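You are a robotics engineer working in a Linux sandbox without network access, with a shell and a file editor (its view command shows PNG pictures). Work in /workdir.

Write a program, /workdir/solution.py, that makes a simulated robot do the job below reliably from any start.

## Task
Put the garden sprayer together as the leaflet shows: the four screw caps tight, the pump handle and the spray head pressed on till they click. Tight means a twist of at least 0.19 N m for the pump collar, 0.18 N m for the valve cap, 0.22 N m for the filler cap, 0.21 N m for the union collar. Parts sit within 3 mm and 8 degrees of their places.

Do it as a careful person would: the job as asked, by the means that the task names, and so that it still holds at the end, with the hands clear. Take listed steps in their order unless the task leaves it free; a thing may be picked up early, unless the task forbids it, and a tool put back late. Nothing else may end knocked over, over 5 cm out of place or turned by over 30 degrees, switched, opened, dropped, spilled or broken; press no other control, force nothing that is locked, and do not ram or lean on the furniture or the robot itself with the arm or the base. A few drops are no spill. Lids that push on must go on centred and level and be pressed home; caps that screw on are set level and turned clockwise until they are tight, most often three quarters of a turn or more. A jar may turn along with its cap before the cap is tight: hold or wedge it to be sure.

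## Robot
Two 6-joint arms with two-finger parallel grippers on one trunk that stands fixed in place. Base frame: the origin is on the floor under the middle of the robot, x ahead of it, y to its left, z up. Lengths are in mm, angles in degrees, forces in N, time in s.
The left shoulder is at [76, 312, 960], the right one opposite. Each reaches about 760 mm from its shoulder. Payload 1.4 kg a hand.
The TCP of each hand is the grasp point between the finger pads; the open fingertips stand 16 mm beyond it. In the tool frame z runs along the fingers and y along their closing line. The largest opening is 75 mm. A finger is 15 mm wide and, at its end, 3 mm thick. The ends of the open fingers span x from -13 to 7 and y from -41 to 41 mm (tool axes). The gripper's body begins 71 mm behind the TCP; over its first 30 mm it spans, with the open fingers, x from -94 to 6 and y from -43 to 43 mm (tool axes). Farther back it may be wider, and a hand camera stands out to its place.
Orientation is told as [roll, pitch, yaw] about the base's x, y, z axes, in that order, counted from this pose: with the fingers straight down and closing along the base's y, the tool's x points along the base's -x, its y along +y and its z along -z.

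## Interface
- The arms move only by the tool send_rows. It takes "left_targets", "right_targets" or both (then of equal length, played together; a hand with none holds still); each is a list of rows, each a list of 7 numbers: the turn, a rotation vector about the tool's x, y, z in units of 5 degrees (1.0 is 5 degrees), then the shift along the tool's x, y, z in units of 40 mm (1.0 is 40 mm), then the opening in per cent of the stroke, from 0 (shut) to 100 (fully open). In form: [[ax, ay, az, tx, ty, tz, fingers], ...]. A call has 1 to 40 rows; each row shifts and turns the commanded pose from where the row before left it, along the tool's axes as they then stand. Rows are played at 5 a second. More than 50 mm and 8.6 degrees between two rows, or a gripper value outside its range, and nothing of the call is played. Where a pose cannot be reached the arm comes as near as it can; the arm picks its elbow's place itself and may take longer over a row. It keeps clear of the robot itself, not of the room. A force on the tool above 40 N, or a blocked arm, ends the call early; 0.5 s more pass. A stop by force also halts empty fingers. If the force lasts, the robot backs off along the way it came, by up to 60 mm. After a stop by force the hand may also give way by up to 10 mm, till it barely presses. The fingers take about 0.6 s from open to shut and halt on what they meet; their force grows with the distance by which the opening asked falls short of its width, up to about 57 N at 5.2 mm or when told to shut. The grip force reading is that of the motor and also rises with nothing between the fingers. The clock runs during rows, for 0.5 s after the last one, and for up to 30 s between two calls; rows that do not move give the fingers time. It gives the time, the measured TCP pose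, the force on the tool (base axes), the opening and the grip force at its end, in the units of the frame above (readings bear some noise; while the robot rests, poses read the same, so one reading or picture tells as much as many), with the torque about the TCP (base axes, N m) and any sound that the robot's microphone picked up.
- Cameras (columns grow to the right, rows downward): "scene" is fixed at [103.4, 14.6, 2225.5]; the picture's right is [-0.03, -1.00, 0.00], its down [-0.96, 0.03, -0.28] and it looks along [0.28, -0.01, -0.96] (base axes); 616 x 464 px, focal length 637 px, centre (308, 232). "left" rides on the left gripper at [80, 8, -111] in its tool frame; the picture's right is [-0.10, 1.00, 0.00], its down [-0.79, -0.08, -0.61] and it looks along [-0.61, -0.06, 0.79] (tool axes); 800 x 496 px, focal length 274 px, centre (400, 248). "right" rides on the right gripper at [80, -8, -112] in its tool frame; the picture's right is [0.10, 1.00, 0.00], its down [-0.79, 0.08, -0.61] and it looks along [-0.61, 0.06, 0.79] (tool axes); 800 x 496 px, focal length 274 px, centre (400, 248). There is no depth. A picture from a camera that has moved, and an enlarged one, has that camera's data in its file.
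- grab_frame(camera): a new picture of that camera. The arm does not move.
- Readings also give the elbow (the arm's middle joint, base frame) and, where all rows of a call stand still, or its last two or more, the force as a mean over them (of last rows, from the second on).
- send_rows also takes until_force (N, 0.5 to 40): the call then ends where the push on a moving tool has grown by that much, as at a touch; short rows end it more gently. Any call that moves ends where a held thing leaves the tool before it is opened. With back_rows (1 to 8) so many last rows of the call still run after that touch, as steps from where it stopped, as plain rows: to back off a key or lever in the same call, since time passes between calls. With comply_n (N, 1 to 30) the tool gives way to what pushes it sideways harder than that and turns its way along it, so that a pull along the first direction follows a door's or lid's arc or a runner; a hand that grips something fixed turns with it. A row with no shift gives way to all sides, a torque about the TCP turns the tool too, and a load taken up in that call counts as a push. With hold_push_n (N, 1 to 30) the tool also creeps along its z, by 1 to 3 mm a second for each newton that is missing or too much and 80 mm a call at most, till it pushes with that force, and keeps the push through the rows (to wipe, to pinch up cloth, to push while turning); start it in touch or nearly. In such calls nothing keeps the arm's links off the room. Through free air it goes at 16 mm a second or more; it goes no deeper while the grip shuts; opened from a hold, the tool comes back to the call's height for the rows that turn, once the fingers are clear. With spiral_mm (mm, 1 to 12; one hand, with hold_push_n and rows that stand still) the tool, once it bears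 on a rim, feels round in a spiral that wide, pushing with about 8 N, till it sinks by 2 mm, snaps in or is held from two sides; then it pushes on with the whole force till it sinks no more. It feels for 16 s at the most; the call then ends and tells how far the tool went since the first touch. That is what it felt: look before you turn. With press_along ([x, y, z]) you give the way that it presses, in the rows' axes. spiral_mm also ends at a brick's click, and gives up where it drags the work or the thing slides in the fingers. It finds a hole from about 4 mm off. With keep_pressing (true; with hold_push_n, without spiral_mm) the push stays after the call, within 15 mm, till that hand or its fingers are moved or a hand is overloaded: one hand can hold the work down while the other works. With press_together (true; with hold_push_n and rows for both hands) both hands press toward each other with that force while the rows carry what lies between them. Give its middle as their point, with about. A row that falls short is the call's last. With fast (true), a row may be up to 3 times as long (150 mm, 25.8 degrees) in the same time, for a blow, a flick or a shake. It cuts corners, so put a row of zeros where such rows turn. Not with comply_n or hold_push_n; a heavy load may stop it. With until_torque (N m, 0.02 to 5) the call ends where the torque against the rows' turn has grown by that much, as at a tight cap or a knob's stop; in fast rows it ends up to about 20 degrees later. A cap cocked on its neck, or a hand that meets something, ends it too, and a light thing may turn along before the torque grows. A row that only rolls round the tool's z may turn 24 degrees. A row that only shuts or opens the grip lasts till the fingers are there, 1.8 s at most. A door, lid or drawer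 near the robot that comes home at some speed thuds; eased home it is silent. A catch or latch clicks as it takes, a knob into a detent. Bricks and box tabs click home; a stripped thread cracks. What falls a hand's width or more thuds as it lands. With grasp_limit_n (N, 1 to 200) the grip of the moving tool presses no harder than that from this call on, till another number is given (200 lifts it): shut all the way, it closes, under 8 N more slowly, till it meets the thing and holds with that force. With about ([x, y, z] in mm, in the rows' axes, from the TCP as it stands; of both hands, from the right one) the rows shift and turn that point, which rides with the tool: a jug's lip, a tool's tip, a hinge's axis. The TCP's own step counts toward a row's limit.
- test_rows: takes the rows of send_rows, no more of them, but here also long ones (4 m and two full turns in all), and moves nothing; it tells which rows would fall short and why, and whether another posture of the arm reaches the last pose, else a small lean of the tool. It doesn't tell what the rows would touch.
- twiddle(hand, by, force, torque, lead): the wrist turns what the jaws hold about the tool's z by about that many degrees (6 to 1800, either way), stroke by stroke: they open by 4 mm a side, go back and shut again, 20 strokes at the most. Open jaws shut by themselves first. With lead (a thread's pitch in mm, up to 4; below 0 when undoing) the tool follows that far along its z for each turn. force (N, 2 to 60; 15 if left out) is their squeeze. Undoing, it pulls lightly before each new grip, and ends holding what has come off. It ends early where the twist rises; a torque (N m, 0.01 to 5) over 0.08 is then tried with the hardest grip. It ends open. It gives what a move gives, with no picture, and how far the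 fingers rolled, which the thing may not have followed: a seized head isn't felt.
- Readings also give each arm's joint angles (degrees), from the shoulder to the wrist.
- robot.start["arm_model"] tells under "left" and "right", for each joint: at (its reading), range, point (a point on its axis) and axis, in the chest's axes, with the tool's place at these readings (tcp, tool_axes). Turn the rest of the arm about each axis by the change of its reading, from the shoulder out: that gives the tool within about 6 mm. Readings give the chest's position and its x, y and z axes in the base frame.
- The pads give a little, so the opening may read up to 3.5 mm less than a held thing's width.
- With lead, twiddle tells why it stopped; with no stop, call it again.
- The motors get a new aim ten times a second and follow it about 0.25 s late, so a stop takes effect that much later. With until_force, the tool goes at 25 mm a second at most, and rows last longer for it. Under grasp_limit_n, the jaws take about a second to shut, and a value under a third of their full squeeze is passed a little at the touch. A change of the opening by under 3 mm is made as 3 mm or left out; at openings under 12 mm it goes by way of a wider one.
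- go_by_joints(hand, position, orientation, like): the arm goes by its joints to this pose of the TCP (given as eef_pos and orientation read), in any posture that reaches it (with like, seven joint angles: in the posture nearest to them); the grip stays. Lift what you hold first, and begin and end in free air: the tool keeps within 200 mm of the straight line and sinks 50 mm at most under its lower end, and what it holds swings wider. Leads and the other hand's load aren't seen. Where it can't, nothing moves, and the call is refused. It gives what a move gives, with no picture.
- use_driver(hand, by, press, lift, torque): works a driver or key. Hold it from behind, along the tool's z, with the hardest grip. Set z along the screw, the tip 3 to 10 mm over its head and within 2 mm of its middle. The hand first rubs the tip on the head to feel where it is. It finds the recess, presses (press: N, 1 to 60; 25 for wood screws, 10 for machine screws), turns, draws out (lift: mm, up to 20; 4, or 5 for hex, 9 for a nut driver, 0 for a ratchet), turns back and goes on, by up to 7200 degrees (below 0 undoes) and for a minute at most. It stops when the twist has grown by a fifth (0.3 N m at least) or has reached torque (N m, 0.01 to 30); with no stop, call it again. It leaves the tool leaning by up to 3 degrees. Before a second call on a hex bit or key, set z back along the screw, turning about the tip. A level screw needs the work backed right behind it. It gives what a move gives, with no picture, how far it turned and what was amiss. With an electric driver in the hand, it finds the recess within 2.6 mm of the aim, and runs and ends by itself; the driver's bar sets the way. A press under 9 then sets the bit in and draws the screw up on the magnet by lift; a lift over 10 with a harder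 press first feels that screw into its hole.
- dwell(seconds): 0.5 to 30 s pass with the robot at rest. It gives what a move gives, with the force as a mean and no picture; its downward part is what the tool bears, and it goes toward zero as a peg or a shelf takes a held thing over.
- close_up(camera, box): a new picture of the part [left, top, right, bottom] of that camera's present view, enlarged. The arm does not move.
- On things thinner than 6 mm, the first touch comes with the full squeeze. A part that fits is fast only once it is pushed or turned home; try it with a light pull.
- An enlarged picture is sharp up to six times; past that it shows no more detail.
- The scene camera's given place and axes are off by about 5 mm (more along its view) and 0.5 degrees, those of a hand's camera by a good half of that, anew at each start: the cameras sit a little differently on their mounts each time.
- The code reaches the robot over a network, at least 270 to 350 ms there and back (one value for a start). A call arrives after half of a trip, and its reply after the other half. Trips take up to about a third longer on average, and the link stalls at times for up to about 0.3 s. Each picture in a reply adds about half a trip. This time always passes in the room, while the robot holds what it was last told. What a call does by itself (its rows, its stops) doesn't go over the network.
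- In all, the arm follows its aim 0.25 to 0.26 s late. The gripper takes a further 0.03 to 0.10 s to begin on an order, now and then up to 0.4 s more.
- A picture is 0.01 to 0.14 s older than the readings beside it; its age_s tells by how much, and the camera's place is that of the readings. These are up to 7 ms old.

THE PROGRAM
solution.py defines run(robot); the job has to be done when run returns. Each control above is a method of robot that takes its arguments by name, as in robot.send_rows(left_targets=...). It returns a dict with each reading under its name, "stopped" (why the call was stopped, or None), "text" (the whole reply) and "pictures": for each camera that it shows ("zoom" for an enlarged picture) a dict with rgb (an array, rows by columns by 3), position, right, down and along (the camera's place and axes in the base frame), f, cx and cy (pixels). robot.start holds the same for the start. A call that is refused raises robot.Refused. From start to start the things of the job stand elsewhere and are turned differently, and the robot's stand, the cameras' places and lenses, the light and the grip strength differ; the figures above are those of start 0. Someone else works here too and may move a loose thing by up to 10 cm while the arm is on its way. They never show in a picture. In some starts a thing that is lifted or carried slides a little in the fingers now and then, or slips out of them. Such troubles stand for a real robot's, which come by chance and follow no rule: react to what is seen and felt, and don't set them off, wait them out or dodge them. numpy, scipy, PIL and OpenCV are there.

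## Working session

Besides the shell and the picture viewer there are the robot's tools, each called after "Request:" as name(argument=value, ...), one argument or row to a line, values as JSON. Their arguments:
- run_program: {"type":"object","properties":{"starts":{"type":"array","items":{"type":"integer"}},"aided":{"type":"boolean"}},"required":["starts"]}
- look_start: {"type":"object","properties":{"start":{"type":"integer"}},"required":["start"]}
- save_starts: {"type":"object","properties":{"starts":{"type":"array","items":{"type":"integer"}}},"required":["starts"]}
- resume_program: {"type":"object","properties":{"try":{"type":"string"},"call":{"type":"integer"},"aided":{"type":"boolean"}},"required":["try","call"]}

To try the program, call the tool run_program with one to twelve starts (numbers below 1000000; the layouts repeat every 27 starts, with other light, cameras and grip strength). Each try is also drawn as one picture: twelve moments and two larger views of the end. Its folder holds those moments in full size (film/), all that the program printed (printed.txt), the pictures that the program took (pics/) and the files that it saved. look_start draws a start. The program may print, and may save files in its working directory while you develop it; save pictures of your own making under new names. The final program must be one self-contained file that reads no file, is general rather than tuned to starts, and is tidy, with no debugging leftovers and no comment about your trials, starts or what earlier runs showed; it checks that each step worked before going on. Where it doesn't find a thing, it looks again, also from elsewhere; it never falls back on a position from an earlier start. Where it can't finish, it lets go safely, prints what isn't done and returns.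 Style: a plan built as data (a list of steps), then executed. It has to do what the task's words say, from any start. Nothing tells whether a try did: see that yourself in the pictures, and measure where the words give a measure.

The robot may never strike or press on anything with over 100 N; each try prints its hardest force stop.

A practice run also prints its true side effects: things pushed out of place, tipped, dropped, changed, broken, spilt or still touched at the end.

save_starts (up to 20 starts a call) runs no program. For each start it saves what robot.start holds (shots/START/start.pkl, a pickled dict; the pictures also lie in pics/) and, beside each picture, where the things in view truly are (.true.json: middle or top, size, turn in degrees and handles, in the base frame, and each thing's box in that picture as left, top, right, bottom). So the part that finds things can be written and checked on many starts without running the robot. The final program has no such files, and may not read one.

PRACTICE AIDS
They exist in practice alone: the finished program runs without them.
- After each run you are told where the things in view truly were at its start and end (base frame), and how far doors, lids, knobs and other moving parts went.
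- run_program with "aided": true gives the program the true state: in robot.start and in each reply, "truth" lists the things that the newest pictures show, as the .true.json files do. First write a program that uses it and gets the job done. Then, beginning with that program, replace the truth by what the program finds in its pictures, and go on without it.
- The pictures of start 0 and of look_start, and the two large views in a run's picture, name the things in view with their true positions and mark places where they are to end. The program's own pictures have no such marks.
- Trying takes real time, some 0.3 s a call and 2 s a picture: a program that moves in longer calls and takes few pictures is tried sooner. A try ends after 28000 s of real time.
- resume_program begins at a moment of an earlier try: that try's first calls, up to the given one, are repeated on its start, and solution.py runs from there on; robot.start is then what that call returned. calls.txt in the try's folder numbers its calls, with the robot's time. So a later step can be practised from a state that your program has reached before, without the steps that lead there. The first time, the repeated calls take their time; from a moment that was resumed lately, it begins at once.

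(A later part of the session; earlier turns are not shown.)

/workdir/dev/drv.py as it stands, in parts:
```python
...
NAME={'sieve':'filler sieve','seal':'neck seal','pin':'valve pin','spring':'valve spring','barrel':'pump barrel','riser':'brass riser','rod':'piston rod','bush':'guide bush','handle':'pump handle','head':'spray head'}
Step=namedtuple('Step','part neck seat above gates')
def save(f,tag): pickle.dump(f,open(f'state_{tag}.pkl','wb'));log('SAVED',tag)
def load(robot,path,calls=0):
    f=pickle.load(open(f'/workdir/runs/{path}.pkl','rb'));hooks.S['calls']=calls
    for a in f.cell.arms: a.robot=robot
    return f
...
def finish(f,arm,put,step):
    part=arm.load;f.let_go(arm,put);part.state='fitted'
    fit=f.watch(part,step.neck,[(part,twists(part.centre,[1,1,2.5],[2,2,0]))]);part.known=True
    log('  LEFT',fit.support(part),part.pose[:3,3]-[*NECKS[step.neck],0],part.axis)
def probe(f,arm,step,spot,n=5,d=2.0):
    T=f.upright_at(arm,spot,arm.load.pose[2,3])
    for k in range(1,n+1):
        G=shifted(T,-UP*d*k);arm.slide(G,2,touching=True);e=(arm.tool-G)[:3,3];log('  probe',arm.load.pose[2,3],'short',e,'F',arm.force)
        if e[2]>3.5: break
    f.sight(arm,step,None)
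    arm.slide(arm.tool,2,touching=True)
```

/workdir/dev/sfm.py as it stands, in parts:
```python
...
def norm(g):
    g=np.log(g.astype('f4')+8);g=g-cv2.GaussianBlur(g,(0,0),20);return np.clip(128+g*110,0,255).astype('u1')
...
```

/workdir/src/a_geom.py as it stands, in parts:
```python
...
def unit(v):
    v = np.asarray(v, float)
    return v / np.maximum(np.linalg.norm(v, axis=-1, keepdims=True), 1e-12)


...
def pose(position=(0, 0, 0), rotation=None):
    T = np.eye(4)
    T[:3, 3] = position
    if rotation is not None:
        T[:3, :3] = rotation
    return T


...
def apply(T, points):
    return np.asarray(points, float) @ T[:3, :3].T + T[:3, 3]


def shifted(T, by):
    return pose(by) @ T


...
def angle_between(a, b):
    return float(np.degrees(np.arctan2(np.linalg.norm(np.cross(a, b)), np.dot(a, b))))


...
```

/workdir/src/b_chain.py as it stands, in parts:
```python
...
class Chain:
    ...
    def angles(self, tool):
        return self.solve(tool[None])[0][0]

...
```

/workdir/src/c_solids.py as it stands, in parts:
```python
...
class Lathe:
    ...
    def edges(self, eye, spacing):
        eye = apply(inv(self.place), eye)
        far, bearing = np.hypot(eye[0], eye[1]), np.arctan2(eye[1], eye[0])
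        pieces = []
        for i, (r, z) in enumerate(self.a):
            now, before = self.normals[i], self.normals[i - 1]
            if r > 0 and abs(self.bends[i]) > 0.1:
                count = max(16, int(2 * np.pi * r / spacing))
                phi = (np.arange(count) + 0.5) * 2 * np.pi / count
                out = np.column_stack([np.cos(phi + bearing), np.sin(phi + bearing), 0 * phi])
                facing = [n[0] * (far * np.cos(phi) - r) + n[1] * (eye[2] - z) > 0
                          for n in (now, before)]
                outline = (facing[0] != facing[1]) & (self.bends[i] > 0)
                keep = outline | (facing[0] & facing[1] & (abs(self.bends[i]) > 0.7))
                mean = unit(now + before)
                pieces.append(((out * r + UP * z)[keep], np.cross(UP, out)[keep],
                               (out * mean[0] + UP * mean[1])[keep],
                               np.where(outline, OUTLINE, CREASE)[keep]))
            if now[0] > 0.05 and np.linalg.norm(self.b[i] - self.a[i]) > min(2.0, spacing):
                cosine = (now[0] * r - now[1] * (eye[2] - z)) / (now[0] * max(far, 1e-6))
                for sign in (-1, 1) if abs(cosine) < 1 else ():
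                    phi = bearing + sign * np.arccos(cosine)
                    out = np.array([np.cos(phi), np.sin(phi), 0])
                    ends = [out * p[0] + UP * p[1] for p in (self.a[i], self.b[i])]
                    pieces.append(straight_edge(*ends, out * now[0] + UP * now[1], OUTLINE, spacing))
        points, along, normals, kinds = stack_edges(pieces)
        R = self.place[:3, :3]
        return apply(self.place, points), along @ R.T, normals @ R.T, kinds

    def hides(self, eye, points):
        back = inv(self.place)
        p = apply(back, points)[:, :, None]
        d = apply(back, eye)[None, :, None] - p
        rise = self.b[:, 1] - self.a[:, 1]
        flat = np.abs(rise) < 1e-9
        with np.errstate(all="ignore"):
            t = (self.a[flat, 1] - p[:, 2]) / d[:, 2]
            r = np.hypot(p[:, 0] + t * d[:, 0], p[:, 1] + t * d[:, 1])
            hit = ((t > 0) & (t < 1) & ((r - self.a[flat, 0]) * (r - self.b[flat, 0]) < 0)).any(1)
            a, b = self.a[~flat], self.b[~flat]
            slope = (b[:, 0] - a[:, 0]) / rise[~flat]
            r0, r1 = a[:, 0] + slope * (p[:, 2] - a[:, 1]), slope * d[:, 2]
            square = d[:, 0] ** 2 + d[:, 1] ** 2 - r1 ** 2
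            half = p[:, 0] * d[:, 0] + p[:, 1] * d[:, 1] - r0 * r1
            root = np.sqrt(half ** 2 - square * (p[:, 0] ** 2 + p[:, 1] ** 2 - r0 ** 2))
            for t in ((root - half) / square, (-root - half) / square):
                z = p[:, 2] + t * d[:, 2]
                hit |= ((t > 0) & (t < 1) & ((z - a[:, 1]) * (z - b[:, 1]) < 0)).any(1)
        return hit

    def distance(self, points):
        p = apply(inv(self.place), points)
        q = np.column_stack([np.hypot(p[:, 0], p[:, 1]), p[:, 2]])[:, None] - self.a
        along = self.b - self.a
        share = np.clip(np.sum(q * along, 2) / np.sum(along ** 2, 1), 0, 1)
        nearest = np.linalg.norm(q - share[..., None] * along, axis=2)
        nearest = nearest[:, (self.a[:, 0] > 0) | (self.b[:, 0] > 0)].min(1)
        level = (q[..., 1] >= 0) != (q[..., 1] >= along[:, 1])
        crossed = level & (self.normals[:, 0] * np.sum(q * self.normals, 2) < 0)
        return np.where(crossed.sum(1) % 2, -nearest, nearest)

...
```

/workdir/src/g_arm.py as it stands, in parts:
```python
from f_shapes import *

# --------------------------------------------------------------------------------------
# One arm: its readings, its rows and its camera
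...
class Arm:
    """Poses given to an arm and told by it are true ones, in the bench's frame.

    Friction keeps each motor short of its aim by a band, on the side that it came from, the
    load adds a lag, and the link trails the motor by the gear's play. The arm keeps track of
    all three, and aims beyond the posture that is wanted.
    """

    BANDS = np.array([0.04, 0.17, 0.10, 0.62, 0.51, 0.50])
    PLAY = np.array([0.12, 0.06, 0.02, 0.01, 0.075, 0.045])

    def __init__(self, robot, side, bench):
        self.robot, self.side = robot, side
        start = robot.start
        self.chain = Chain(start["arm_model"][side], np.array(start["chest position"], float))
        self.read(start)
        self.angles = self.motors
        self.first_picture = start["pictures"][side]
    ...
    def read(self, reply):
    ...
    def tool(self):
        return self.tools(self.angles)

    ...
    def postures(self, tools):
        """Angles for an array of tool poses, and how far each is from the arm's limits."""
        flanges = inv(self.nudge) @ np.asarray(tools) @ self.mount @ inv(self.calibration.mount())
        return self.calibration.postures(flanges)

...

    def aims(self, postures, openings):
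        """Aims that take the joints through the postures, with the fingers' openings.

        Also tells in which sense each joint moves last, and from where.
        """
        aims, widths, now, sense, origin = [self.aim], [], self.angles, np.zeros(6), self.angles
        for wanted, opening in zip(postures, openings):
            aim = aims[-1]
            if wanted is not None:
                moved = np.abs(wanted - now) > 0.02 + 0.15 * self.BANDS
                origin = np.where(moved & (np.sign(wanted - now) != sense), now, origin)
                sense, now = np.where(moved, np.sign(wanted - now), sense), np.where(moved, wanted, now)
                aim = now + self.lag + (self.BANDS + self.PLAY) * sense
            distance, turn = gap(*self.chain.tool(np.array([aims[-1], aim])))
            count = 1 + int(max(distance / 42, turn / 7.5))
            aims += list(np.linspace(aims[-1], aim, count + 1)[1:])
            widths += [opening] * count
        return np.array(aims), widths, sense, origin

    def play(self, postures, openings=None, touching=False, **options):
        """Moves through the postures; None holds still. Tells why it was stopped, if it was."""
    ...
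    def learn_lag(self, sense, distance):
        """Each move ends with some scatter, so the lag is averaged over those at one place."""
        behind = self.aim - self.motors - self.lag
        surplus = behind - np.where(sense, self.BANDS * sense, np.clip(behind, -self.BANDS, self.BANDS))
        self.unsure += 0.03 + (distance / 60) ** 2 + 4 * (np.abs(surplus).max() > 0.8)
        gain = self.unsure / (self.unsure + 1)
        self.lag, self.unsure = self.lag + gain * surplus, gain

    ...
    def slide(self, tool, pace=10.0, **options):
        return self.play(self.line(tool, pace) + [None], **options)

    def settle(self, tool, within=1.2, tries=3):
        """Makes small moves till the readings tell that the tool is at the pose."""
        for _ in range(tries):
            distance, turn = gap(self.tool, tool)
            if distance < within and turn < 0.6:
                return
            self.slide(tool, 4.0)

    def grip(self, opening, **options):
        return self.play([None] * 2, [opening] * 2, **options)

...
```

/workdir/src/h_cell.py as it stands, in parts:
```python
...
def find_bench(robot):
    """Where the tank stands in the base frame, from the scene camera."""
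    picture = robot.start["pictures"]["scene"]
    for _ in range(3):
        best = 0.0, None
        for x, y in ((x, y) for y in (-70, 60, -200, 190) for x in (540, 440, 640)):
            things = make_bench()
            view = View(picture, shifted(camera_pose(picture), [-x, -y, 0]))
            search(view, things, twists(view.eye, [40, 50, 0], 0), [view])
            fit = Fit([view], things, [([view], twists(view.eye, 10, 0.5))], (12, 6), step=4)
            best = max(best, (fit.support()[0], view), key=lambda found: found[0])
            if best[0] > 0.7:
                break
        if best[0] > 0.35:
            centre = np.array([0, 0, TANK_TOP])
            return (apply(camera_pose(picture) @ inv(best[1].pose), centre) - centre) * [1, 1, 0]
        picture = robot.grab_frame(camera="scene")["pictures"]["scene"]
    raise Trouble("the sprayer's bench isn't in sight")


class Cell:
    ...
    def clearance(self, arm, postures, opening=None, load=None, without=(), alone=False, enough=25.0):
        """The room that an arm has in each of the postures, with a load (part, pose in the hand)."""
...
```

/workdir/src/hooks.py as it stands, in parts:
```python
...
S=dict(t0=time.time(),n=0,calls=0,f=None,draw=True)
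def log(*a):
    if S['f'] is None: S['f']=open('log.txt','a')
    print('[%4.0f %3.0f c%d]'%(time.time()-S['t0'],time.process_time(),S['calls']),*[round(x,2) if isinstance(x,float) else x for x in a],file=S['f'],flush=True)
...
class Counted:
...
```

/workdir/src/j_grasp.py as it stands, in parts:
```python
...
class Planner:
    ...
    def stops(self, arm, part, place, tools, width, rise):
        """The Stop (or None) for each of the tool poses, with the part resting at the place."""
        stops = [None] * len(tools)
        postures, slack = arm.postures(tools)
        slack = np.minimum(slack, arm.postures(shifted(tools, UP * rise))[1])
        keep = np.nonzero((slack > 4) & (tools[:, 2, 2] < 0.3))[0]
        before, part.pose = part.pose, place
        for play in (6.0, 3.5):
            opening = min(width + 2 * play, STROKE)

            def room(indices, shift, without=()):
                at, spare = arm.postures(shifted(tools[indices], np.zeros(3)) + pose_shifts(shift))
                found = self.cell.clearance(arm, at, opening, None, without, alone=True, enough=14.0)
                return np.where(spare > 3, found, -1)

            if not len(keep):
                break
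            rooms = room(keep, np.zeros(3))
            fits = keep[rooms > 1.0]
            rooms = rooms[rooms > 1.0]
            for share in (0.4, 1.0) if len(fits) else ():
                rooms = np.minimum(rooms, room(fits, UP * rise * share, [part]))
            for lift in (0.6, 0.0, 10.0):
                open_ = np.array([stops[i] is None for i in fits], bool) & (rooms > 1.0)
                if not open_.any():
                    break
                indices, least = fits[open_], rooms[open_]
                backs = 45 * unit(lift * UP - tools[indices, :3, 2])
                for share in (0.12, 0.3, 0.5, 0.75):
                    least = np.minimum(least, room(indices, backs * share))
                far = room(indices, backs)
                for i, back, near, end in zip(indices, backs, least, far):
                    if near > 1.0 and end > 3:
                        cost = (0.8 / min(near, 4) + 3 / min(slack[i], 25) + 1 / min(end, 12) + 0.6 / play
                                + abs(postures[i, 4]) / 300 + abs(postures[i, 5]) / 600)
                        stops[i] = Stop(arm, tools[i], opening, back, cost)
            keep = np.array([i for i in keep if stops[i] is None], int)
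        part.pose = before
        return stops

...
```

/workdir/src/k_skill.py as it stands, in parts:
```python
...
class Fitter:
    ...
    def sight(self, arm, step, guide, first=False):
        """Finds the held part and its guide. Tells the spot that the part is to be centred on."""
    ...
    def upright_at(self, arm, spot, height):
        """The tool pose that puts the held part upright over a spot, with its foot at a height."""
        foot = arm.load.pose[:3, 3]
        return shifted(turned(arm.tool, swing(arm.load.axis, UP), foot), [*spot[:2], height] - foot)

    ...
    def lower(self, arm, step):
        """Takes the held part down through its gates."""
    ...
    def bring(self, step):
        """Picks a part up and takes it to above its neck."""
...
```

```bash
cd /workdir; cat src/k_skill.py src/hooks.py dev/drv.py dev/fake.py dev/lg.sh dev/mos.py; cat solution.py; cat dev/exp1.py
```

```text
from j_grasp import *

# --------------------------------------------------------------------------------------
# Skills
# --------------------------------------------------------------------------------------


class Fitter:
    def __init__(self, robot):
        self.cell = Cell(robot)
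        self.planner = Planner(self.cell)

    # ---- holding

    def close(self, arm, part, width, squeeze=30):
        if part.name == "seal":
            arm.grip(width - 2.5)
        else:
            arm.grip(0, grasp_limit_n=squeeze)
        log("  gripped", arm.opening, "of", width)  #D
        if not width - 4.5 < arm.opening < width + 1.5:
            raise Trouble(f"the fingers don't hold the {part.name}")

    def pick(self, part, grasp, stop, rise):
        cell, arm = self.cell, stop.arm
        hold = inv(part.pose) @ stop.tool
        cell.travel(arm, shifted(stop.tool, stop.back), opening=stop.opening)
        for frames, spread in (([(None, None)], 3.0), ([], 1.0)):
            free = [(part, twists(part.centre, [spread, spread, 0.3], [0.5, 0.5, 0]))]
            before = part.pose
            fit = cell.observe([(arm, frames + [(part.centre, 2.6 * part.size + 25)])], free, (2 * spread, 1.5, 0.8),
                               learn=bool(frames))
            log("  look", part.name, fit.support(part), part.pose[:3, 3] - before[:3, 3], "nudge", gap(arm.nudge @ arm.tool, arm.tool))  #D
            if frames:
                arm.slide(part.pose @ hold, 6.0)
        arm.settle(part.pose @ hold, 1.0)
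        log("  at grasp", twist_between(part.pose @ hold, arm.tool) * [1, 1, 1, 57, 57, 57])  #D
        self.close(arm, part, grasp.width)
        arm.load, arm.in_hand, part.state = part, inv(arm.tool) @ part.pose, "held"
        arm.in_hand[1, 3] -= apply(arm.in_hand, grasp.point)[1]
        arm.slide(shifted(arm.tool, UP * rise), 6.0)

    def slips(self, arm, scale=1.0):
        """The ways in which a held part may have moved in the fingers."""
        pads = apply(arm.tool, [0, 0, 8])
        return twists(pads, np.array([1.5, 0.4, 1.5]) * scale, np.array([1.2, 3, 1.2]) * scale, arm.tool)

    def let_go(self, arm, stop):
        arm.load = None
        arm.grip(stop.opening)
        arm.slide(shifted(arm.tool, stop.back), 7.0)

    # ---- inserting

    def post_watcher(self, arm, tools, points, part):
        """Takes the other arm to where it sees some points from the side while this one works."""
        cell, watcher = self.cell, self.cell.other(arm)
        postures = arm.postures(tools)[0]
        busy = arm.balls(postures, STROKE).reshape(-1, 4)
        across = unit(tools[0][:3, 1] * [1, 1, 0])

        def cost(sight, distance, postures):
            return 1.5 * (1 - np.abs(sight @ across)) + np.abs(sight[:, 2] + 0.4) + distance / 600

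        hiding = cell.things(part) + arm.blinds(postures[0], arm.opening)
        around = np.array([[0, 0, 6], [0, 0, 18], [12, 0, 6], [-12, 0, 6], [0, 12, 6], [0, -12, 6]])
        sights = (np.array(points)[:, None] + around).reshape(-1, 3)
        cell.travel(watcher, cell.viewpoint(watcher, sights.mean(0), cost, keep_off=(busy, hiding), sights=sights))

    def watch(self, part, neck, free, learn=False):
        """Looks with both cameras at a part on or over a neck."""
        low, high = np.array([*NECKS[neck], 835.0]), apply(part.pose, UP * part.height)
        frame = (low + high) / 2, max(105.0, np.linalg.norm(high - low) + 30)
        return self.cell.observe([(arm, [frame]) for arm in self.cell.arms], free, learn=learn)

    def sight(self, arm, step, guide, first=False):
        """Finds the held part and its guide. Tells the spot that the part is to be centred on."""
        part, spot = arm.load, np.array([*NECKS[step.neck], 0.0])
        free = [(part, self.slips(arm, 1.0 if first else 0.5))]
        if guide:
            guide = self.cell.parts[guide]
            free.append((guide, twists(guide.pose[:3, 3], [0.4, 0.4, 0.2], [0.6, 0.6, 0])))
        fit = self.watch(part, step.neck, free, first)
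        spot = apply(guide.pose, UP * guide.height) if guide else spot
        log("  sight", fit.support(part), guide and fit.support(guide), "off", part.pose[:3, 3] - spot * [1, 1, 0], "lean", np.degrees(swing(part.axis, UP))[:2], "F", arm.force, "hand", apply(arm.in_hand, [0, 0, 0]))  #D
        return spot

    def upright_at(self, arm, spot, height):
        """The tool pose that puts the held part upright over a spot, with its foot at a height."""
        foot = arm.load.pose[:3, 3]
        return shifted(turned(arm.tool, swing(arm.load.axis, UP), foot), [*spot[:2], height] - foot)

    def line_up(self, arm, step, guide, height, spot):
        for _ in range(5):
            arm.slide(self.upright_at(arm, spot, height), 5.0)
            spot = self.sight(arm, step, guide)
            if np.linalg.norm((arm.load.pose[:3, 3] - spot)[:2]) < 0.6 and angle_between(arm.load.axis, UP) < 0.8:
                break
        return spot

    def lower(self, arm, step):
        """Takes the held part down through its gates."""
        part = arm.load
        spot = self.sight(arm, step, step.gates[0][1], first=True)
        for height, guide in step.gates:
            for attempt in range(5):
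                spot = self.line_up(arm, step, guide, height + 2.5, spot)
                depth = max(height - 4, step.seat)
                log(" gate", height, attempt)  #D
                arm.slide(self.upright_at(arm, spot, depth), 2.5, touching=True)
                spot = self.sight(arm, step, guide)
                if part.pose[2, 3] < depth + 1.6 and angle_between(part.axis, UP) < 3:
                    break
            else:
                raise Trouble(f"the {part.name} doesn't go in")
        return spot

    def bring(self, step):
        """Picks a part up and takes it to above its neck."""
        cell, part = self.cell, self.cell.parts[step.part]
        goal, above = pose([*NECKS[step.neck], step.seat]), step.above - step.seat + 12
        rise = 45 if part.name in ("dip tube", "rod") else 28
        grasp, pick, put = self.planner.transfer(part, part.pose, goal, (rise, above + 5))
        arm = pick.arm
        log(part.name, arm.side, grasp.label, pick.cost, put.cost, arm.posture(pick.tool), arm.posture(put.tool))  #D
        cell.park(cell.other(arm))
        self.pick(part, grasp, pick, rise)
        cell.travel(arm, shifted(put.tool, UP * above))
        tools = np.array([shifted(put.tool, UP * above), put.tool, shifted(put.tool, put.back)])
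        self.post_watcher(arm, tools, [[*NECKS[step.neck], z] for z, _ in step.gates], part)
        return arm, put
"""Development only: logging and overlays."""
import time, numpy as np, cv2, os
np.set_printoptions(precision=2, suppress=True, linewidth=220, legacy='1.25')
S=dict(t0=time.time(),n=0,calls=0,f=None,draw=True)
def log(*a):
    if S['f'] is None: S['f']=open('log.txt','a')
    print('[%4.0f %3.0f c%d]'%(time.time()-S['t0'],time.process_time(),S['calls']),*[round(x,2) if isinstance(x,float) else x for x in a],file=S['f'],flush=True)
def draw(fit,tag=''):
    if not S['draw']: return
    ims=[]
    for v in fit.views:
        im=(255*(v.rgb/255.)**.75).astype('u1')
        for g,h in zip(fit.groups,fit.hits):
            if g.view is v:
                for p,k in zip(g.pixels.astype(int),h): im[max(p[1]-1,0):p[1]+1,max(p[0]-1,0):p[0]+1]=(0,255,0) if k else (255,0,255)
        ims.append(cv2.resize(im,(800,496)))
    ims+=[0*ims[0]]*(len(ims)%2 if len(ims)>1 else 0)
    im=ims[0] if len(ims)==1 else np.vstack([np.hstack(ims[i:i+2]) for i in range(0,len(ims),2)])
    os.makedirs('dbg',exist_ok=True);S['n']+=1
    cv2.imwrite('dbg/%03d.jpg'%S['n'],im[...,::-1],[cv2.IMWRITE_JPEG_QUALITY,88]);log('  pic',S['n'],tag)
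class Counted:
    def __init__(s,r): s.r=r;s.start=r.start;s.Refused=r.Refused
    def __getattr__(s,n):
        f=getattr(s.r,n)
        def g(**k):
            S['calls']+=1;r=f(**k);S['last']=r
            odd=[l for l in r.get('text','').split('\n') if l and not l.startswith(('left_','right_','time_s','chest','left joints allow','right joints allow'))]
            if odd and n not in('close_up','grab_frame'): log('  TEXT',' | '.join(odd)[:400])
            return r
        return g
    def __getstate__(s): return {}
    def __setstate__(s,d): pass
import sys,pickle; sys.path.insert(0,'/workdir/src')
from k_skill import *
import hooks
from collections import namedtuple
NAME={'sieve':'filler sieve','seal':'neck seal','pin':'valve pin','spring':'valve spring','barrel':'pump barrel','riser':'brass riser','rod':'piston rod','bush':'guide bush','handle':'pump handle','head':'spray head'}
Step=namedtuple('Step','part neck seat above gates')
def save(f,tag): pickle.dump(f,open(f'state_{tag}.pkl','wb'));log('SAVED',tag)
def load(robot,path,calls=0):
    f=pickle.load(open(f'/workdir/runs/{path}.pkl','rb'));hooks.S['calls']=calls
    for a in f.cell.arms: a.robot=robot
    return f
def seeded(robot):
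    f=Fitter(robot);c=f.cell
    for a in c.arms: c.park(a)
    for a in c.arms: c.calibrate(a);c.park(a)
    tr={t['name']:t for t in robot.start['truth']};tank=np.array(tr['piston rod']['centre'])-[60,195,0];tank[2]=0
    for n,p in c.parts.items():
        t=tr[NAME.get(n,n)];p.state='loose';p.pose=pose(np.array(t['centre'])-tank-p.middle)
        if n!='head': p.pose[2,3]=762
    c.unseen=None
    return f
def finish(f,arm,put,step):
    part=arm.load;f.let_go(arm,put);part.state='fitted'
    fit=f.watch(part,step.neck,[(part,twists(part.centre,[1,1,2.5],[2,2,0]))]);part.known=True
    log('  LEFT',fit.support(part),part.pose[:3,3]-[*NECKS[step.neck],0],part.axis)
def probe(f,arm,step,spot,n=5,d=2.0):
    T=f.upright_at(arm,spot,arm.load.pose[2,3])
    for k in range(1,n+1):
        G=shifted(T,-UP*d*k);arm.slide(G,2,touching=True);e=(arm.tool-G)[:3,3];log('  probe',arm.load.pose[2,3],'short',e,'F',arm.force)
        if e[2]>3.5: break
    f.sight(arm,step,None)
    arm.slide(arm.tool,2,touching=True)
"""A kinematic stand-in for the robot with black pictures, to catch plain errors."""
import sys,pickle,json;sys.path.insert(0,'/workdir/src')
from g_arm import *
class Fake:
    Refused=type('Refused',(Exception,),{})
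    def __init__(s,n):
        s.start=pickle.load(open(f'/workdir/shots/{n}/start.pkl','rb'));s.r=dict(s.start,stopped=None,text='')
        T={}
        for k in('scene','left','right'):
            j=json.load(open(f'/workdir/shots/{n}/pics/000_{k}.true.json'))
            for t in(j if isinstance(j,list) else j['things']):T[t['name']]=t
        s.start['truth']=list(T.values())
    def send_rows(s,**k):
        for h in('left','right'):
            if h+'_targets' in k:
                T=pose(s.r[h+'_eef_pos'],Rotation.from_euler('xyz',s.r[h+'_orientation'],degrees=True).as_matrix()@TOOL_DOWN)
                assert len(k[h+'_targets'])<=40
                for r in k[h+'_targets']:
                    r=np.array(r);assert np.linalg.norm(r[3:6])*40<50 and np.linalg.norm(r[:3])*5<8.6
                    T=T@pose(r[3:6]*40,rot(np.radians(r[:3]*5)))
                s.r[h+'_eef_pos']=T[:3,3];s.r[h+'_orientation']=Rotation.from_matrix(T[:3,:3]@TOOL_DOWN).as_euler('xyz',degrees=True);s.r[h+'_gripper_width']=r[6]*.75
        return dict(s.r)
    def grab_frame(s,camera): p=dict(s.start['pictures'][camera]);p['rgb']=0*p['rgb'];return dict(pictures={camera:p})
    def close_up(s,camera,box):
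        p=dict(s.start['pictures'][camera]);z=p['rgb'].shape[1]/(box[2]-box[0]);p.update(rgb=0*p['rgb'],f=p['f']*z,cx=(p['cx']-box[0])*z,cy=(p['cy']-box[1])*z);return dict(pictures={"zoom":p},truth=[])
if __name__=='__main__':
    import os;os.makedirs('/tmp/fk',exist_ok=True);os.chdir('/tmp/fk');os.system('rm -f log.txt');sys.path.insert(0,'/workdir')
    import solution,hooks,d_fit;hooks.S['draw']=False
    Arm.BANDS=np.zeros(6);Arm.PLAY=np.zeros(6);d_fit.Fit.support=lambda s,*a,**k:(.9,100)
    import k_skill
    def close(self,arm,part,width,*a,**k): arm.grip(width)
    k_skill.Fitter.close=close
    solution.run(Fake(int(sys.argv[1])))
#!/bin/bash
# lg.sh RUN [from-pattern]
f=$(ls -d /workdir/runs/$1*/log.txt | head -1)
grep -v "travel.*None$\|calibrate\|fingers (" $f | sed -E 's/([0-9]\.[0-9]{2})[0-9]+/\1/g; s/^\[ *[0-9]+ +[0-9]+ (c[0-9]+)\]/\1/; s/ +/ /g; s/\[ /[/g' | awk '/ pic [0-9]+ *$/{p=$3;next}{print $0 (p?" #" p:"");p=""}' | sed -n "/${2:-.}/,\$p" | cut -c1-${3:-200}
import sys,pickle,glob; sys.path.insert(0,'/workdir/src')
from k_skill import *
import hooks
def mosaic(D):
    t=D['tiles'];b=np.array([x[0] for x in t]);lo=b[:,:2].min(0);hi=b[:,2:].max(0);p=D['start']['pictures']['scene'];Z=5
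    im=np.zeros(((hi-lo)[1]*Z,(hi-lo)[0]*Z,3),'u1')
    for bb,q in t:
        k=Z*p['f']/q['f'];o=(np.array([p['cx'],p['cy']])-lo)*Z-k*np.array([q['cx'],q['cy']])
        M=np.array([[k,0,o[0]+.5*k-.5],[0,k,o[1]+.5*k-.5]])
        cv2.warpAffine(q['rgb'],M,im.shape[1::-1],im,cv2.INTER_LINEAR,cv2.BORDER_TRANSPARENT)
    return dict(p,rgb=im,f=p['f']*Z,cx=(p['cx']-lo[0])*Z,cy=(p['cy']-lo[1])*Z)
if __name__=='__main__':
  for d in sorted(glob.glob('/workdir/runs/010_*')):
    D=pickle.load(open(d+'/data.pkl','rb'));m=mosaic(D);print(d,len(D['tiles']),m['rgb'].shape,D['tiles'][0][1]['rgb'].shape,D['tiles'][0][1]['f'],D['start']['left_eef_pos'],D['start']['right_eef_pos'])
    cv2.imwrite('/tmp/m%s.png'%d[-2:],m['rgb'][...,::-1])
import sys; sys.path.insert(0,'/workdir/dev')
from drv import *
def run(robot):
    robot=hooks.Counted(robot)
    f=load(robot,'011_start1/state_cal',22);c=f.cell;rng=np.random.default_rng(0);out=[]
    def go(qs,n,rest):
        rows={}
        for a,q in zip(c.arms,qs):
            T=a.chain.tool(np.vstack([np.linspace(a.aim,q,n+1)]+[q[None]]*rest));S=np.linalg.inv(T[:-1])@T[1:]
            rows[a.side+'_targets']=np.column_stack([np.degrees(rotvec(S[:,:3,:3]))/5,S[:,:3,3]/40,np.full(len(S),100)]).round(7).tolist();a.aim=q
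        r=robot.send_rows(**rows)
        for a in c.arms: a.read(r)
        return [(a.aim.copy(),a.motors.copy(),a.force,a.moment) for a in c.arms]
    for qa,qb in(([10,50,45,50,0,0],[-8,32,70,45,20,30]),([10,23,100,20,-25,-40],[-8,58,30,45,0,0]),([10,35,70,45,0,0],[-8,50,50,25,-30,60])):
        base=[np.array(qa,float),np.array(qb,float)];print([a.chain.tool(q)[:3,3] for a,q in zip(c.arms,base)])
        go(base,24,1);L=[]
        for k in range(130):
            qs=[]
            for a,q0 in zip(c.arms,base):
                m=rng.random(6)<(.25 if k<65 else .7)
                qs.append(a.aim+m*(rng.normal(size=6)*[.4,.6,.7,1.1,1,1]-.3*(a.aim-q0)))
            L.append(go(qs,2,1))
        out.append(L)
    pickle.dump(out,open('log.pkl','wb'))
import sys,pickle; sys.path.insert(0,'/workdir/src')
from k_skill import *
import hooks
NAME={'sieve':'filler sieve','seal':'neck seal','pin':'valve pin','spring':'valve spring','barrel':'pump barrel','riser':'brass riser','rod':'piston rod','bush':'guide bush','handle':'pump handle','head':'spray head'}
def save(f,tag): pickle.dump(f,open(f'state_{tag}.pkl','wb'));log('SAVED',tag)
def run(robot):
    robot=hooks.Counted(robot)
    f=Fitter(robot);c=f.cell
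    for a in c.arms: c.calibrate(a)
    tr={t['name']:t for t in robot.start['truth']};tank=np.array(tr['piston rod']['centre'])-[60,195,0];tank[2]=0
    for n,p in c.parts.items():
        t=tr[NAME.get(n,n)];p.state='loose';p.pose=pose(np.array(t['centre'])-tank-p.middle)
        if n!='head': p.pose[2,3]=762
    c.unseen=None
    save(f,'cal')
    for name,neck,seat,entry in(('sieve','filler',818.7,34.3),('seal','pump',852,3),('dip tube','union',768.2,86.8)):
        part=c.parts[name];goal=pose([*NECKS[neck],seat]);rise=45 if name=='dip tube' else 25
        grasp,pick,put=f.planner.transfer(part,part.pose,goal,(rise,entry+25));arm=pick.arm
        log(name,arm.side,grasp.label,pick.cost,put.cost,arm.posture(pick.tool),arm.posture(put.tool))
        f.park(c.other(arm))
        f.pick(part,grasp,pick,12,rise)
        over=shifted(put.tool,UP*(entry+4));mouth=goal[:3,3]+UP*entry
        c.travel(arm,shifted(over,UP*18))
        w=f.post_watcher(arm,np.array([over,put.tool,shifted(put.tool,put.back)]),mouth,part)
        arm.slide(over,5)
        T=f.line_up(arm,w,lambda:shifted(goal,UP*(entry+4)),mouth)
        save(f,name.split()[0])
        down=shifted(T,-UP*(entry+4))
        log('  down',arm.slide(down,4,until_force=10),(arm.tool-down)[:3,3],arm.force,arm.heard[-400:])
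        c.observe([(a,[(mouth+UP*5,75)]) for a in(arm,w)],[(part,f.slips(arm))],learn=False);log('  in',part.pose[:3,3]-goal[:3,3],part.axis)
        arm.load=None;part.state='fitted';arm.grip(put.opening);log(arm.heard[-200:]);arm.slide(shifted(arm.tool,put.back),6)
        c.observe([(a,[(mouth+UP*5,75)]) for a in(arm,w)],[(part,twists(mouth,1.5,[2,2,0]))],learn=False);log('  left',part.pose[:3,3]-goal[:3,3],part.axis)
        part.known=True
    save(f,'end')
```

View /workdir/start0/pics/000_scene.png

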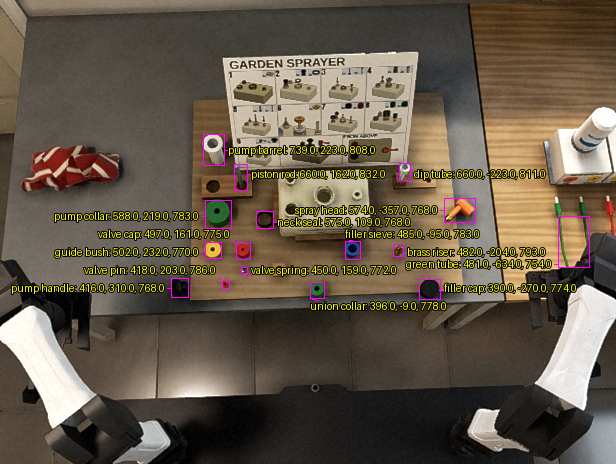

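```bash
cd /workdir; cp -r src /tmp/src_ctx3; python - <<'E'
import re
def sub(f,a,b,n=1):
    s=open(f).read(); assert a in s,(f,a); open(f,'w').write(s.replace(a,b,n))
g='src/g_arm.py'
sub(g,'''    BANDS = np.array([0.04, 0.17, 0.10, 0.62, 0.51, 0.50])
''','''    BANDS = np.array([0.04, 0.11, 0.09, 0.66, 0.51, 0.50])
    BANDS_PER_LEAN = np.array([0, 0.0043, 0, 0, 0, 0])
''')
sub(g,'''    def aims(self, postures, openings):''','''    def bands(self, angles):
        return self.BANDS + self.BANDS_PER_LEAN * max(angles[1], 0)

    def aims(self, postures, openings):''')
sub(g,"aim = now + self.lag + (self.BANDS + self.PLAY) * sense","aim = now + self.lag + (self.bands(now) + self.PLAY) * sense")
sub(g,'''        behind = self.aim - self.motors - self.lag
        surplus = behind - np.where(sense, self.BANDS * sense, np.clip(behind, -self.BANDS, self.BANDS))''','''        behind, bands = self.aim - self.motors - self.lag, self.bands(self.motors)
        surplus = behind - np.where(sense, bands * sense, np.clip(behind, -bands, bands))''')
sub(g,'''    def settle(self, tool, within=1.2, tries=3):
        """Makes small moves till the readings tell that the tool is at the pose."""
        for _ in range(tries):
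            distance, turn = gap(self.tool, tool)
            if distance < within and turn < 0.6:
                return
            self.slide(tool, 4.0)
''','''    def approach(self, tool, run_up, point=None, within=0.8, tries=4):
        """Comes to a pose by a run-up, again and again till a point of it is near enough.

        The joints' friction is then alike each time, and the same when the move goes on.
        """
        point = tool[:3, 3] if point is None else point
        for _ in range(tries):
            start = shifted(tool, run_up)
            self.play(self.line(start, 7.0) + self.line(tool, 3.5, start) + [None])
            miss = apply(self.tool @ inv(tool), point) - point
            log("   approach", miss, gap(self.tool, tool)[1], self.aim - self.motors)  #D
            if np.linalg.norm(miss * [1, 1, 0.5]) < within:
                return
''')
sub(g,"from f_shapes import *\n","from f_shapes import *\nfrom hooks import log, draw  #D\n")
c='src/c_solids.py'
sub(c,"        eye = apply(inv(self.place), eye)\n        far, bearing","        eye = apply(np.linalg.inv(self.place), eye)\n        far, bearing")
sub(c,"        back = inv(self.place)\n        p = apply","        back = np.linalg.inv(self.place)\n        p = apply")
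sub(c,"        p = apply(inv(self.place), points)\n        q =","        p = apply(np.linalg.inv(self.place), points)\n        q =")
j='src/j_grasp.py'
sub(j,"keep = np.nonzero((slack > 4) &","keep = np.nonzero((slack > 7) &")
sub(j,'''            rooms = room(keep, np.zeros(3))
''','''            shut = self.cell.clearance(arm, postures[keep], width, None, [part], alone=True, enough=14.0)
            rooms = np.minimum(room(keep, np.zeros(3)), shut)
''')
sub(j,"+ abs(postures[i, 4]) / 300","+ max(75 - postures[i, 2], 0) / 70 + abs(postures[i, 4]) / 300")
k='src/k_skill.py'
sub(k,'''            arm.grip(width - 2.5)
''','''            width -= 8
            arm.grip(width)
''')
sub(k,'''            if frames:
                arm.slide(part.pose @ hold, 6.0)
        arm.settle(part.pose @ hold, 1.0)
''','''            if frames:
                arm.approach(part.pose @ hold, 10 * unit(stop.back), within=1.2, tries=2)
        if gap(arm.tool, part.pose @ hold)[0] > 1.4:
            arm.approach(part.pose @ hold, 10 * unit(stop.back), within=1.2, tries=3)
''')
sub(k,'''        arm.slide(shifted(arm.tool, UP * rise), 6.0)
''','''        if part.name == "seal":
            line = arm.in_hand[1, :3]
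            part.solids[0].place = pose(rotation=np.eye(3) - (1 - arm.opening / grasp.width) * np.outer(line, line))
        arm.slide(shifted(arm.tool, UP * rise), 6.0)
''')
sub(k,'''        arm.load = None
        arm.grip''','''        arm.load.solids[0].place = np.eye(4)
        arm.load = None
        arm.grip''')
sub(k,'''        for _ in range(5):
            arm.slide(self.upright_at(arm, spot, height), 5.0)
            spot = self.sight(arm, step, guide)
            if np.linalg.norm((arm.load.pose[:3, 3] - spot)[:2]) < 0.6 and angle_between(arm.load.axis, UP) < 0.8:''','''        for _ in range(3):
            arm.approach(self.upright_at(arm, spot, height), 9 * UP, np.array([*spot[:2], height]), 0.7)
            spot = self.sight(arm, step, guide)
            if np.linalg.norm((arm.load.pose[:3, 3] - spot)[:2]) < 0.9 and angle_between(arm.load.axis, UP) < 1.3:''')
E
cat >> dev/drv.py <<'E'
def truth(f,name):
    r=hooks.S['last'];tr={t['name']:t for t in r.get('truth',[])};t=tr.get(NAME.get(name,name))
    if t is None: log('  TRUTH none');return
    log('  TRUTH',name,np.array(t['centre'])-f.tank,{k:v for k,v in t.items() if k not in('name','centre','box')})
E
sed -i "s/    c.unseen=None\n    return f//; s/^    c.unseen=None$/    c.unseen=None;f.tank=tank/" dev/drv.py
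cat > solution.py <<'E'
import sys; sys.path.insert(0,'/workdir/dev')
from drv import *
def run(robot):
    robot=hooks.Counted(robot)
    f=load(robot,'011_start1/state_cal',22);c=f.cell
    s=pickle.load(open('/workdir/shots/1/start.pkl','rb'));import json
    j=json.load(open('/workdir/shots/1/pics/000_scene.true.json'));tr={t['name']:t for t in(j if isinstance(j,list) else j['things'])}
    f.tank=(np.array(tr['piston rod']['centre'])-[60,195,0])*[1,1,0]
    for step,pr in((Step('sieve','filler',818.8,853,[(853,None)]),0),(Step('seal','pump',852,855,[(855,None)]),0),(Step('pin','valve',840.2,855,[(855,None)]),0),
                 (Step('dip tube','union',768.2,855,[(855,None)]),0),(Step('spring','valve',846.2,888.2,[(888.2,'pin'),(855,'pin')]),0),
                 (Step('barrel','pump',779.7,864,[(864,'seal'),(852,None)]),1),(Step('riser','union',857,867.2,[(867.2,'dip tube')]),1),
                 (Step('rod','pump',797,872.5,[(872.5,'barrel')]),1)):
        arm,put=f.bring(step)
        spot=f.lower(arm,step)
        arm.slide(f.upright_at(arm,spot,step.seat+1),5,touching=True)
        if pr: probe(f,arm,step,spot,8 if step.part=='rod' else 4)
        finish(f,arm,put,step);truth(f,step.part);save(f,step.part.split()[0])
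E
cd dev; timeout 500 python fake.py 1 2>&1 | tail -5; tail -5 /tmp/fk/log.txt
```

```text
    cell.travel(arm, shifted(stop.tool, stop.back), opening=stop.opening)
    ~~~~~~~~~~~^^^^^^^^^^^^^^^^^^^^^^^^^^^^^^^^^^^^^^^^^^^^^^^^^^^^^^^^^^
  File "/workdir/src/h_cell.py", line 152, in travel
    raise Trouble(f"the {arm.side} arm doesn't get where it should")
g_arm.Trouble: the right arm doesn't get where it should
[   3   5 c22] sieve right (42, 46.5, 8, 6.0) 0.51 0.66 [  0.46  27.25 106.27   6.55  -1.67   1.23] [34.37 30.35 85.35 24.49  2.41 -3.3 ]
[   3   6 c23] travel right 1 10 [201.25  29.13] None
[   3   6 c24] travel right 1 10 [166.13  22.73] None
[   3   6 c25] travel right 1 9 [101.28   4.73] None
```

Request:
resume_program(
  try="011_start1",
  call=22,
  aided=true,
)

```text
start 1: the program ran to its end; ended at 597 s after 282 calls; force stops 0; side effects: none; picture: runs/013_start1/film.png
truly, at the start (base frame, mm): neck seal middle [385.0, 146.0, 768.0], turned -55.0 degrees; pump barrel middle [391.0, 236.0, 808.0], turned -132.0 degrees; piston rod middle [560.0, 112.0, 832.0], turned -90.0 degrees; guide bush middle [302.0, 177.0, 770.0], turned -165.0 degrees; valve pin middle [396.0, 27.0, 786.0], turned 38.0 degrees; valve spring middle [505.0, 235.0, 772.0], turned 137.0 degrees; filler sieve middle [505.0, -301.0, 783.0], turned -11.0 degrees; dip tube middle [560.0, -273.0, 811.0], turned -90.0 degrees; brass riser middle [642.0, -378.0, 793.0], turned -169.0 degrees; pump collar middle [475.0, 182.0, 783.0], turned -90.0 degrees; pump handle middle [628.0, 178.0, 777.0], turned -149.0 degrees; valve cap middle [301.0, 27.0, 775.0], turned -166.0 degrees; filler cap middle [291.0, -227.0, 774.0], turned 26.0 degrees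; union collar middle [287.0, -156.0, 778.0], turned -159.0 degrees; spray head middle [404.0, -268.0, 773.0], turned 92.0 degrees; green tube middle [382.0, -684.0, 754.0]
truly, at the end (base frame, mm): neck seal middle [389.0, 147.0, 768.0], turned -52.0 degrees; pump barrel middle [500.0, -83.0, 818.0], turned -162.0 degrees; piston rod middle [500.0, -83.0, 846.0], turned -110.0 degrees; guide bush middle [302.0, 177.0, 770.0], turned -165.0 degrees; valve pin middle [542.0, -7.0, 864.0], turned 24.0 degrees; valve spring middle [541.0, -8.0, 856.0], turned 127.0 degrees; filler sieve middle [471.0, -7.0, 840.0], turned 28.0 degrees; dip tube middle [501.0, -159.0, 818.0], turned -81.0 degrees; brass riser middle [502.0, -159.0, 889.0], turned -139.0 degrees; pump collar middle [475.0, 182.0, 783.0], turned -90.0 degrees; pump handle middle [628.0, 178.0, 777.0], turned -149.0 degrees; valve cap middle [301.0, 27.0, 775.0], turned -166.0 degrees; filler cap middle [291.0, -227.0, 774.0], turned 26.0 degrees; union collar middle [287.0, -156.0, 778.0], turned -159.0 degrees; spray head middle [404.0, -268.0, 773.0], turned 92.0 degrees; sprayer tank middle [501.0, -83.0, 809.0], turned -90.0 degrees
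```

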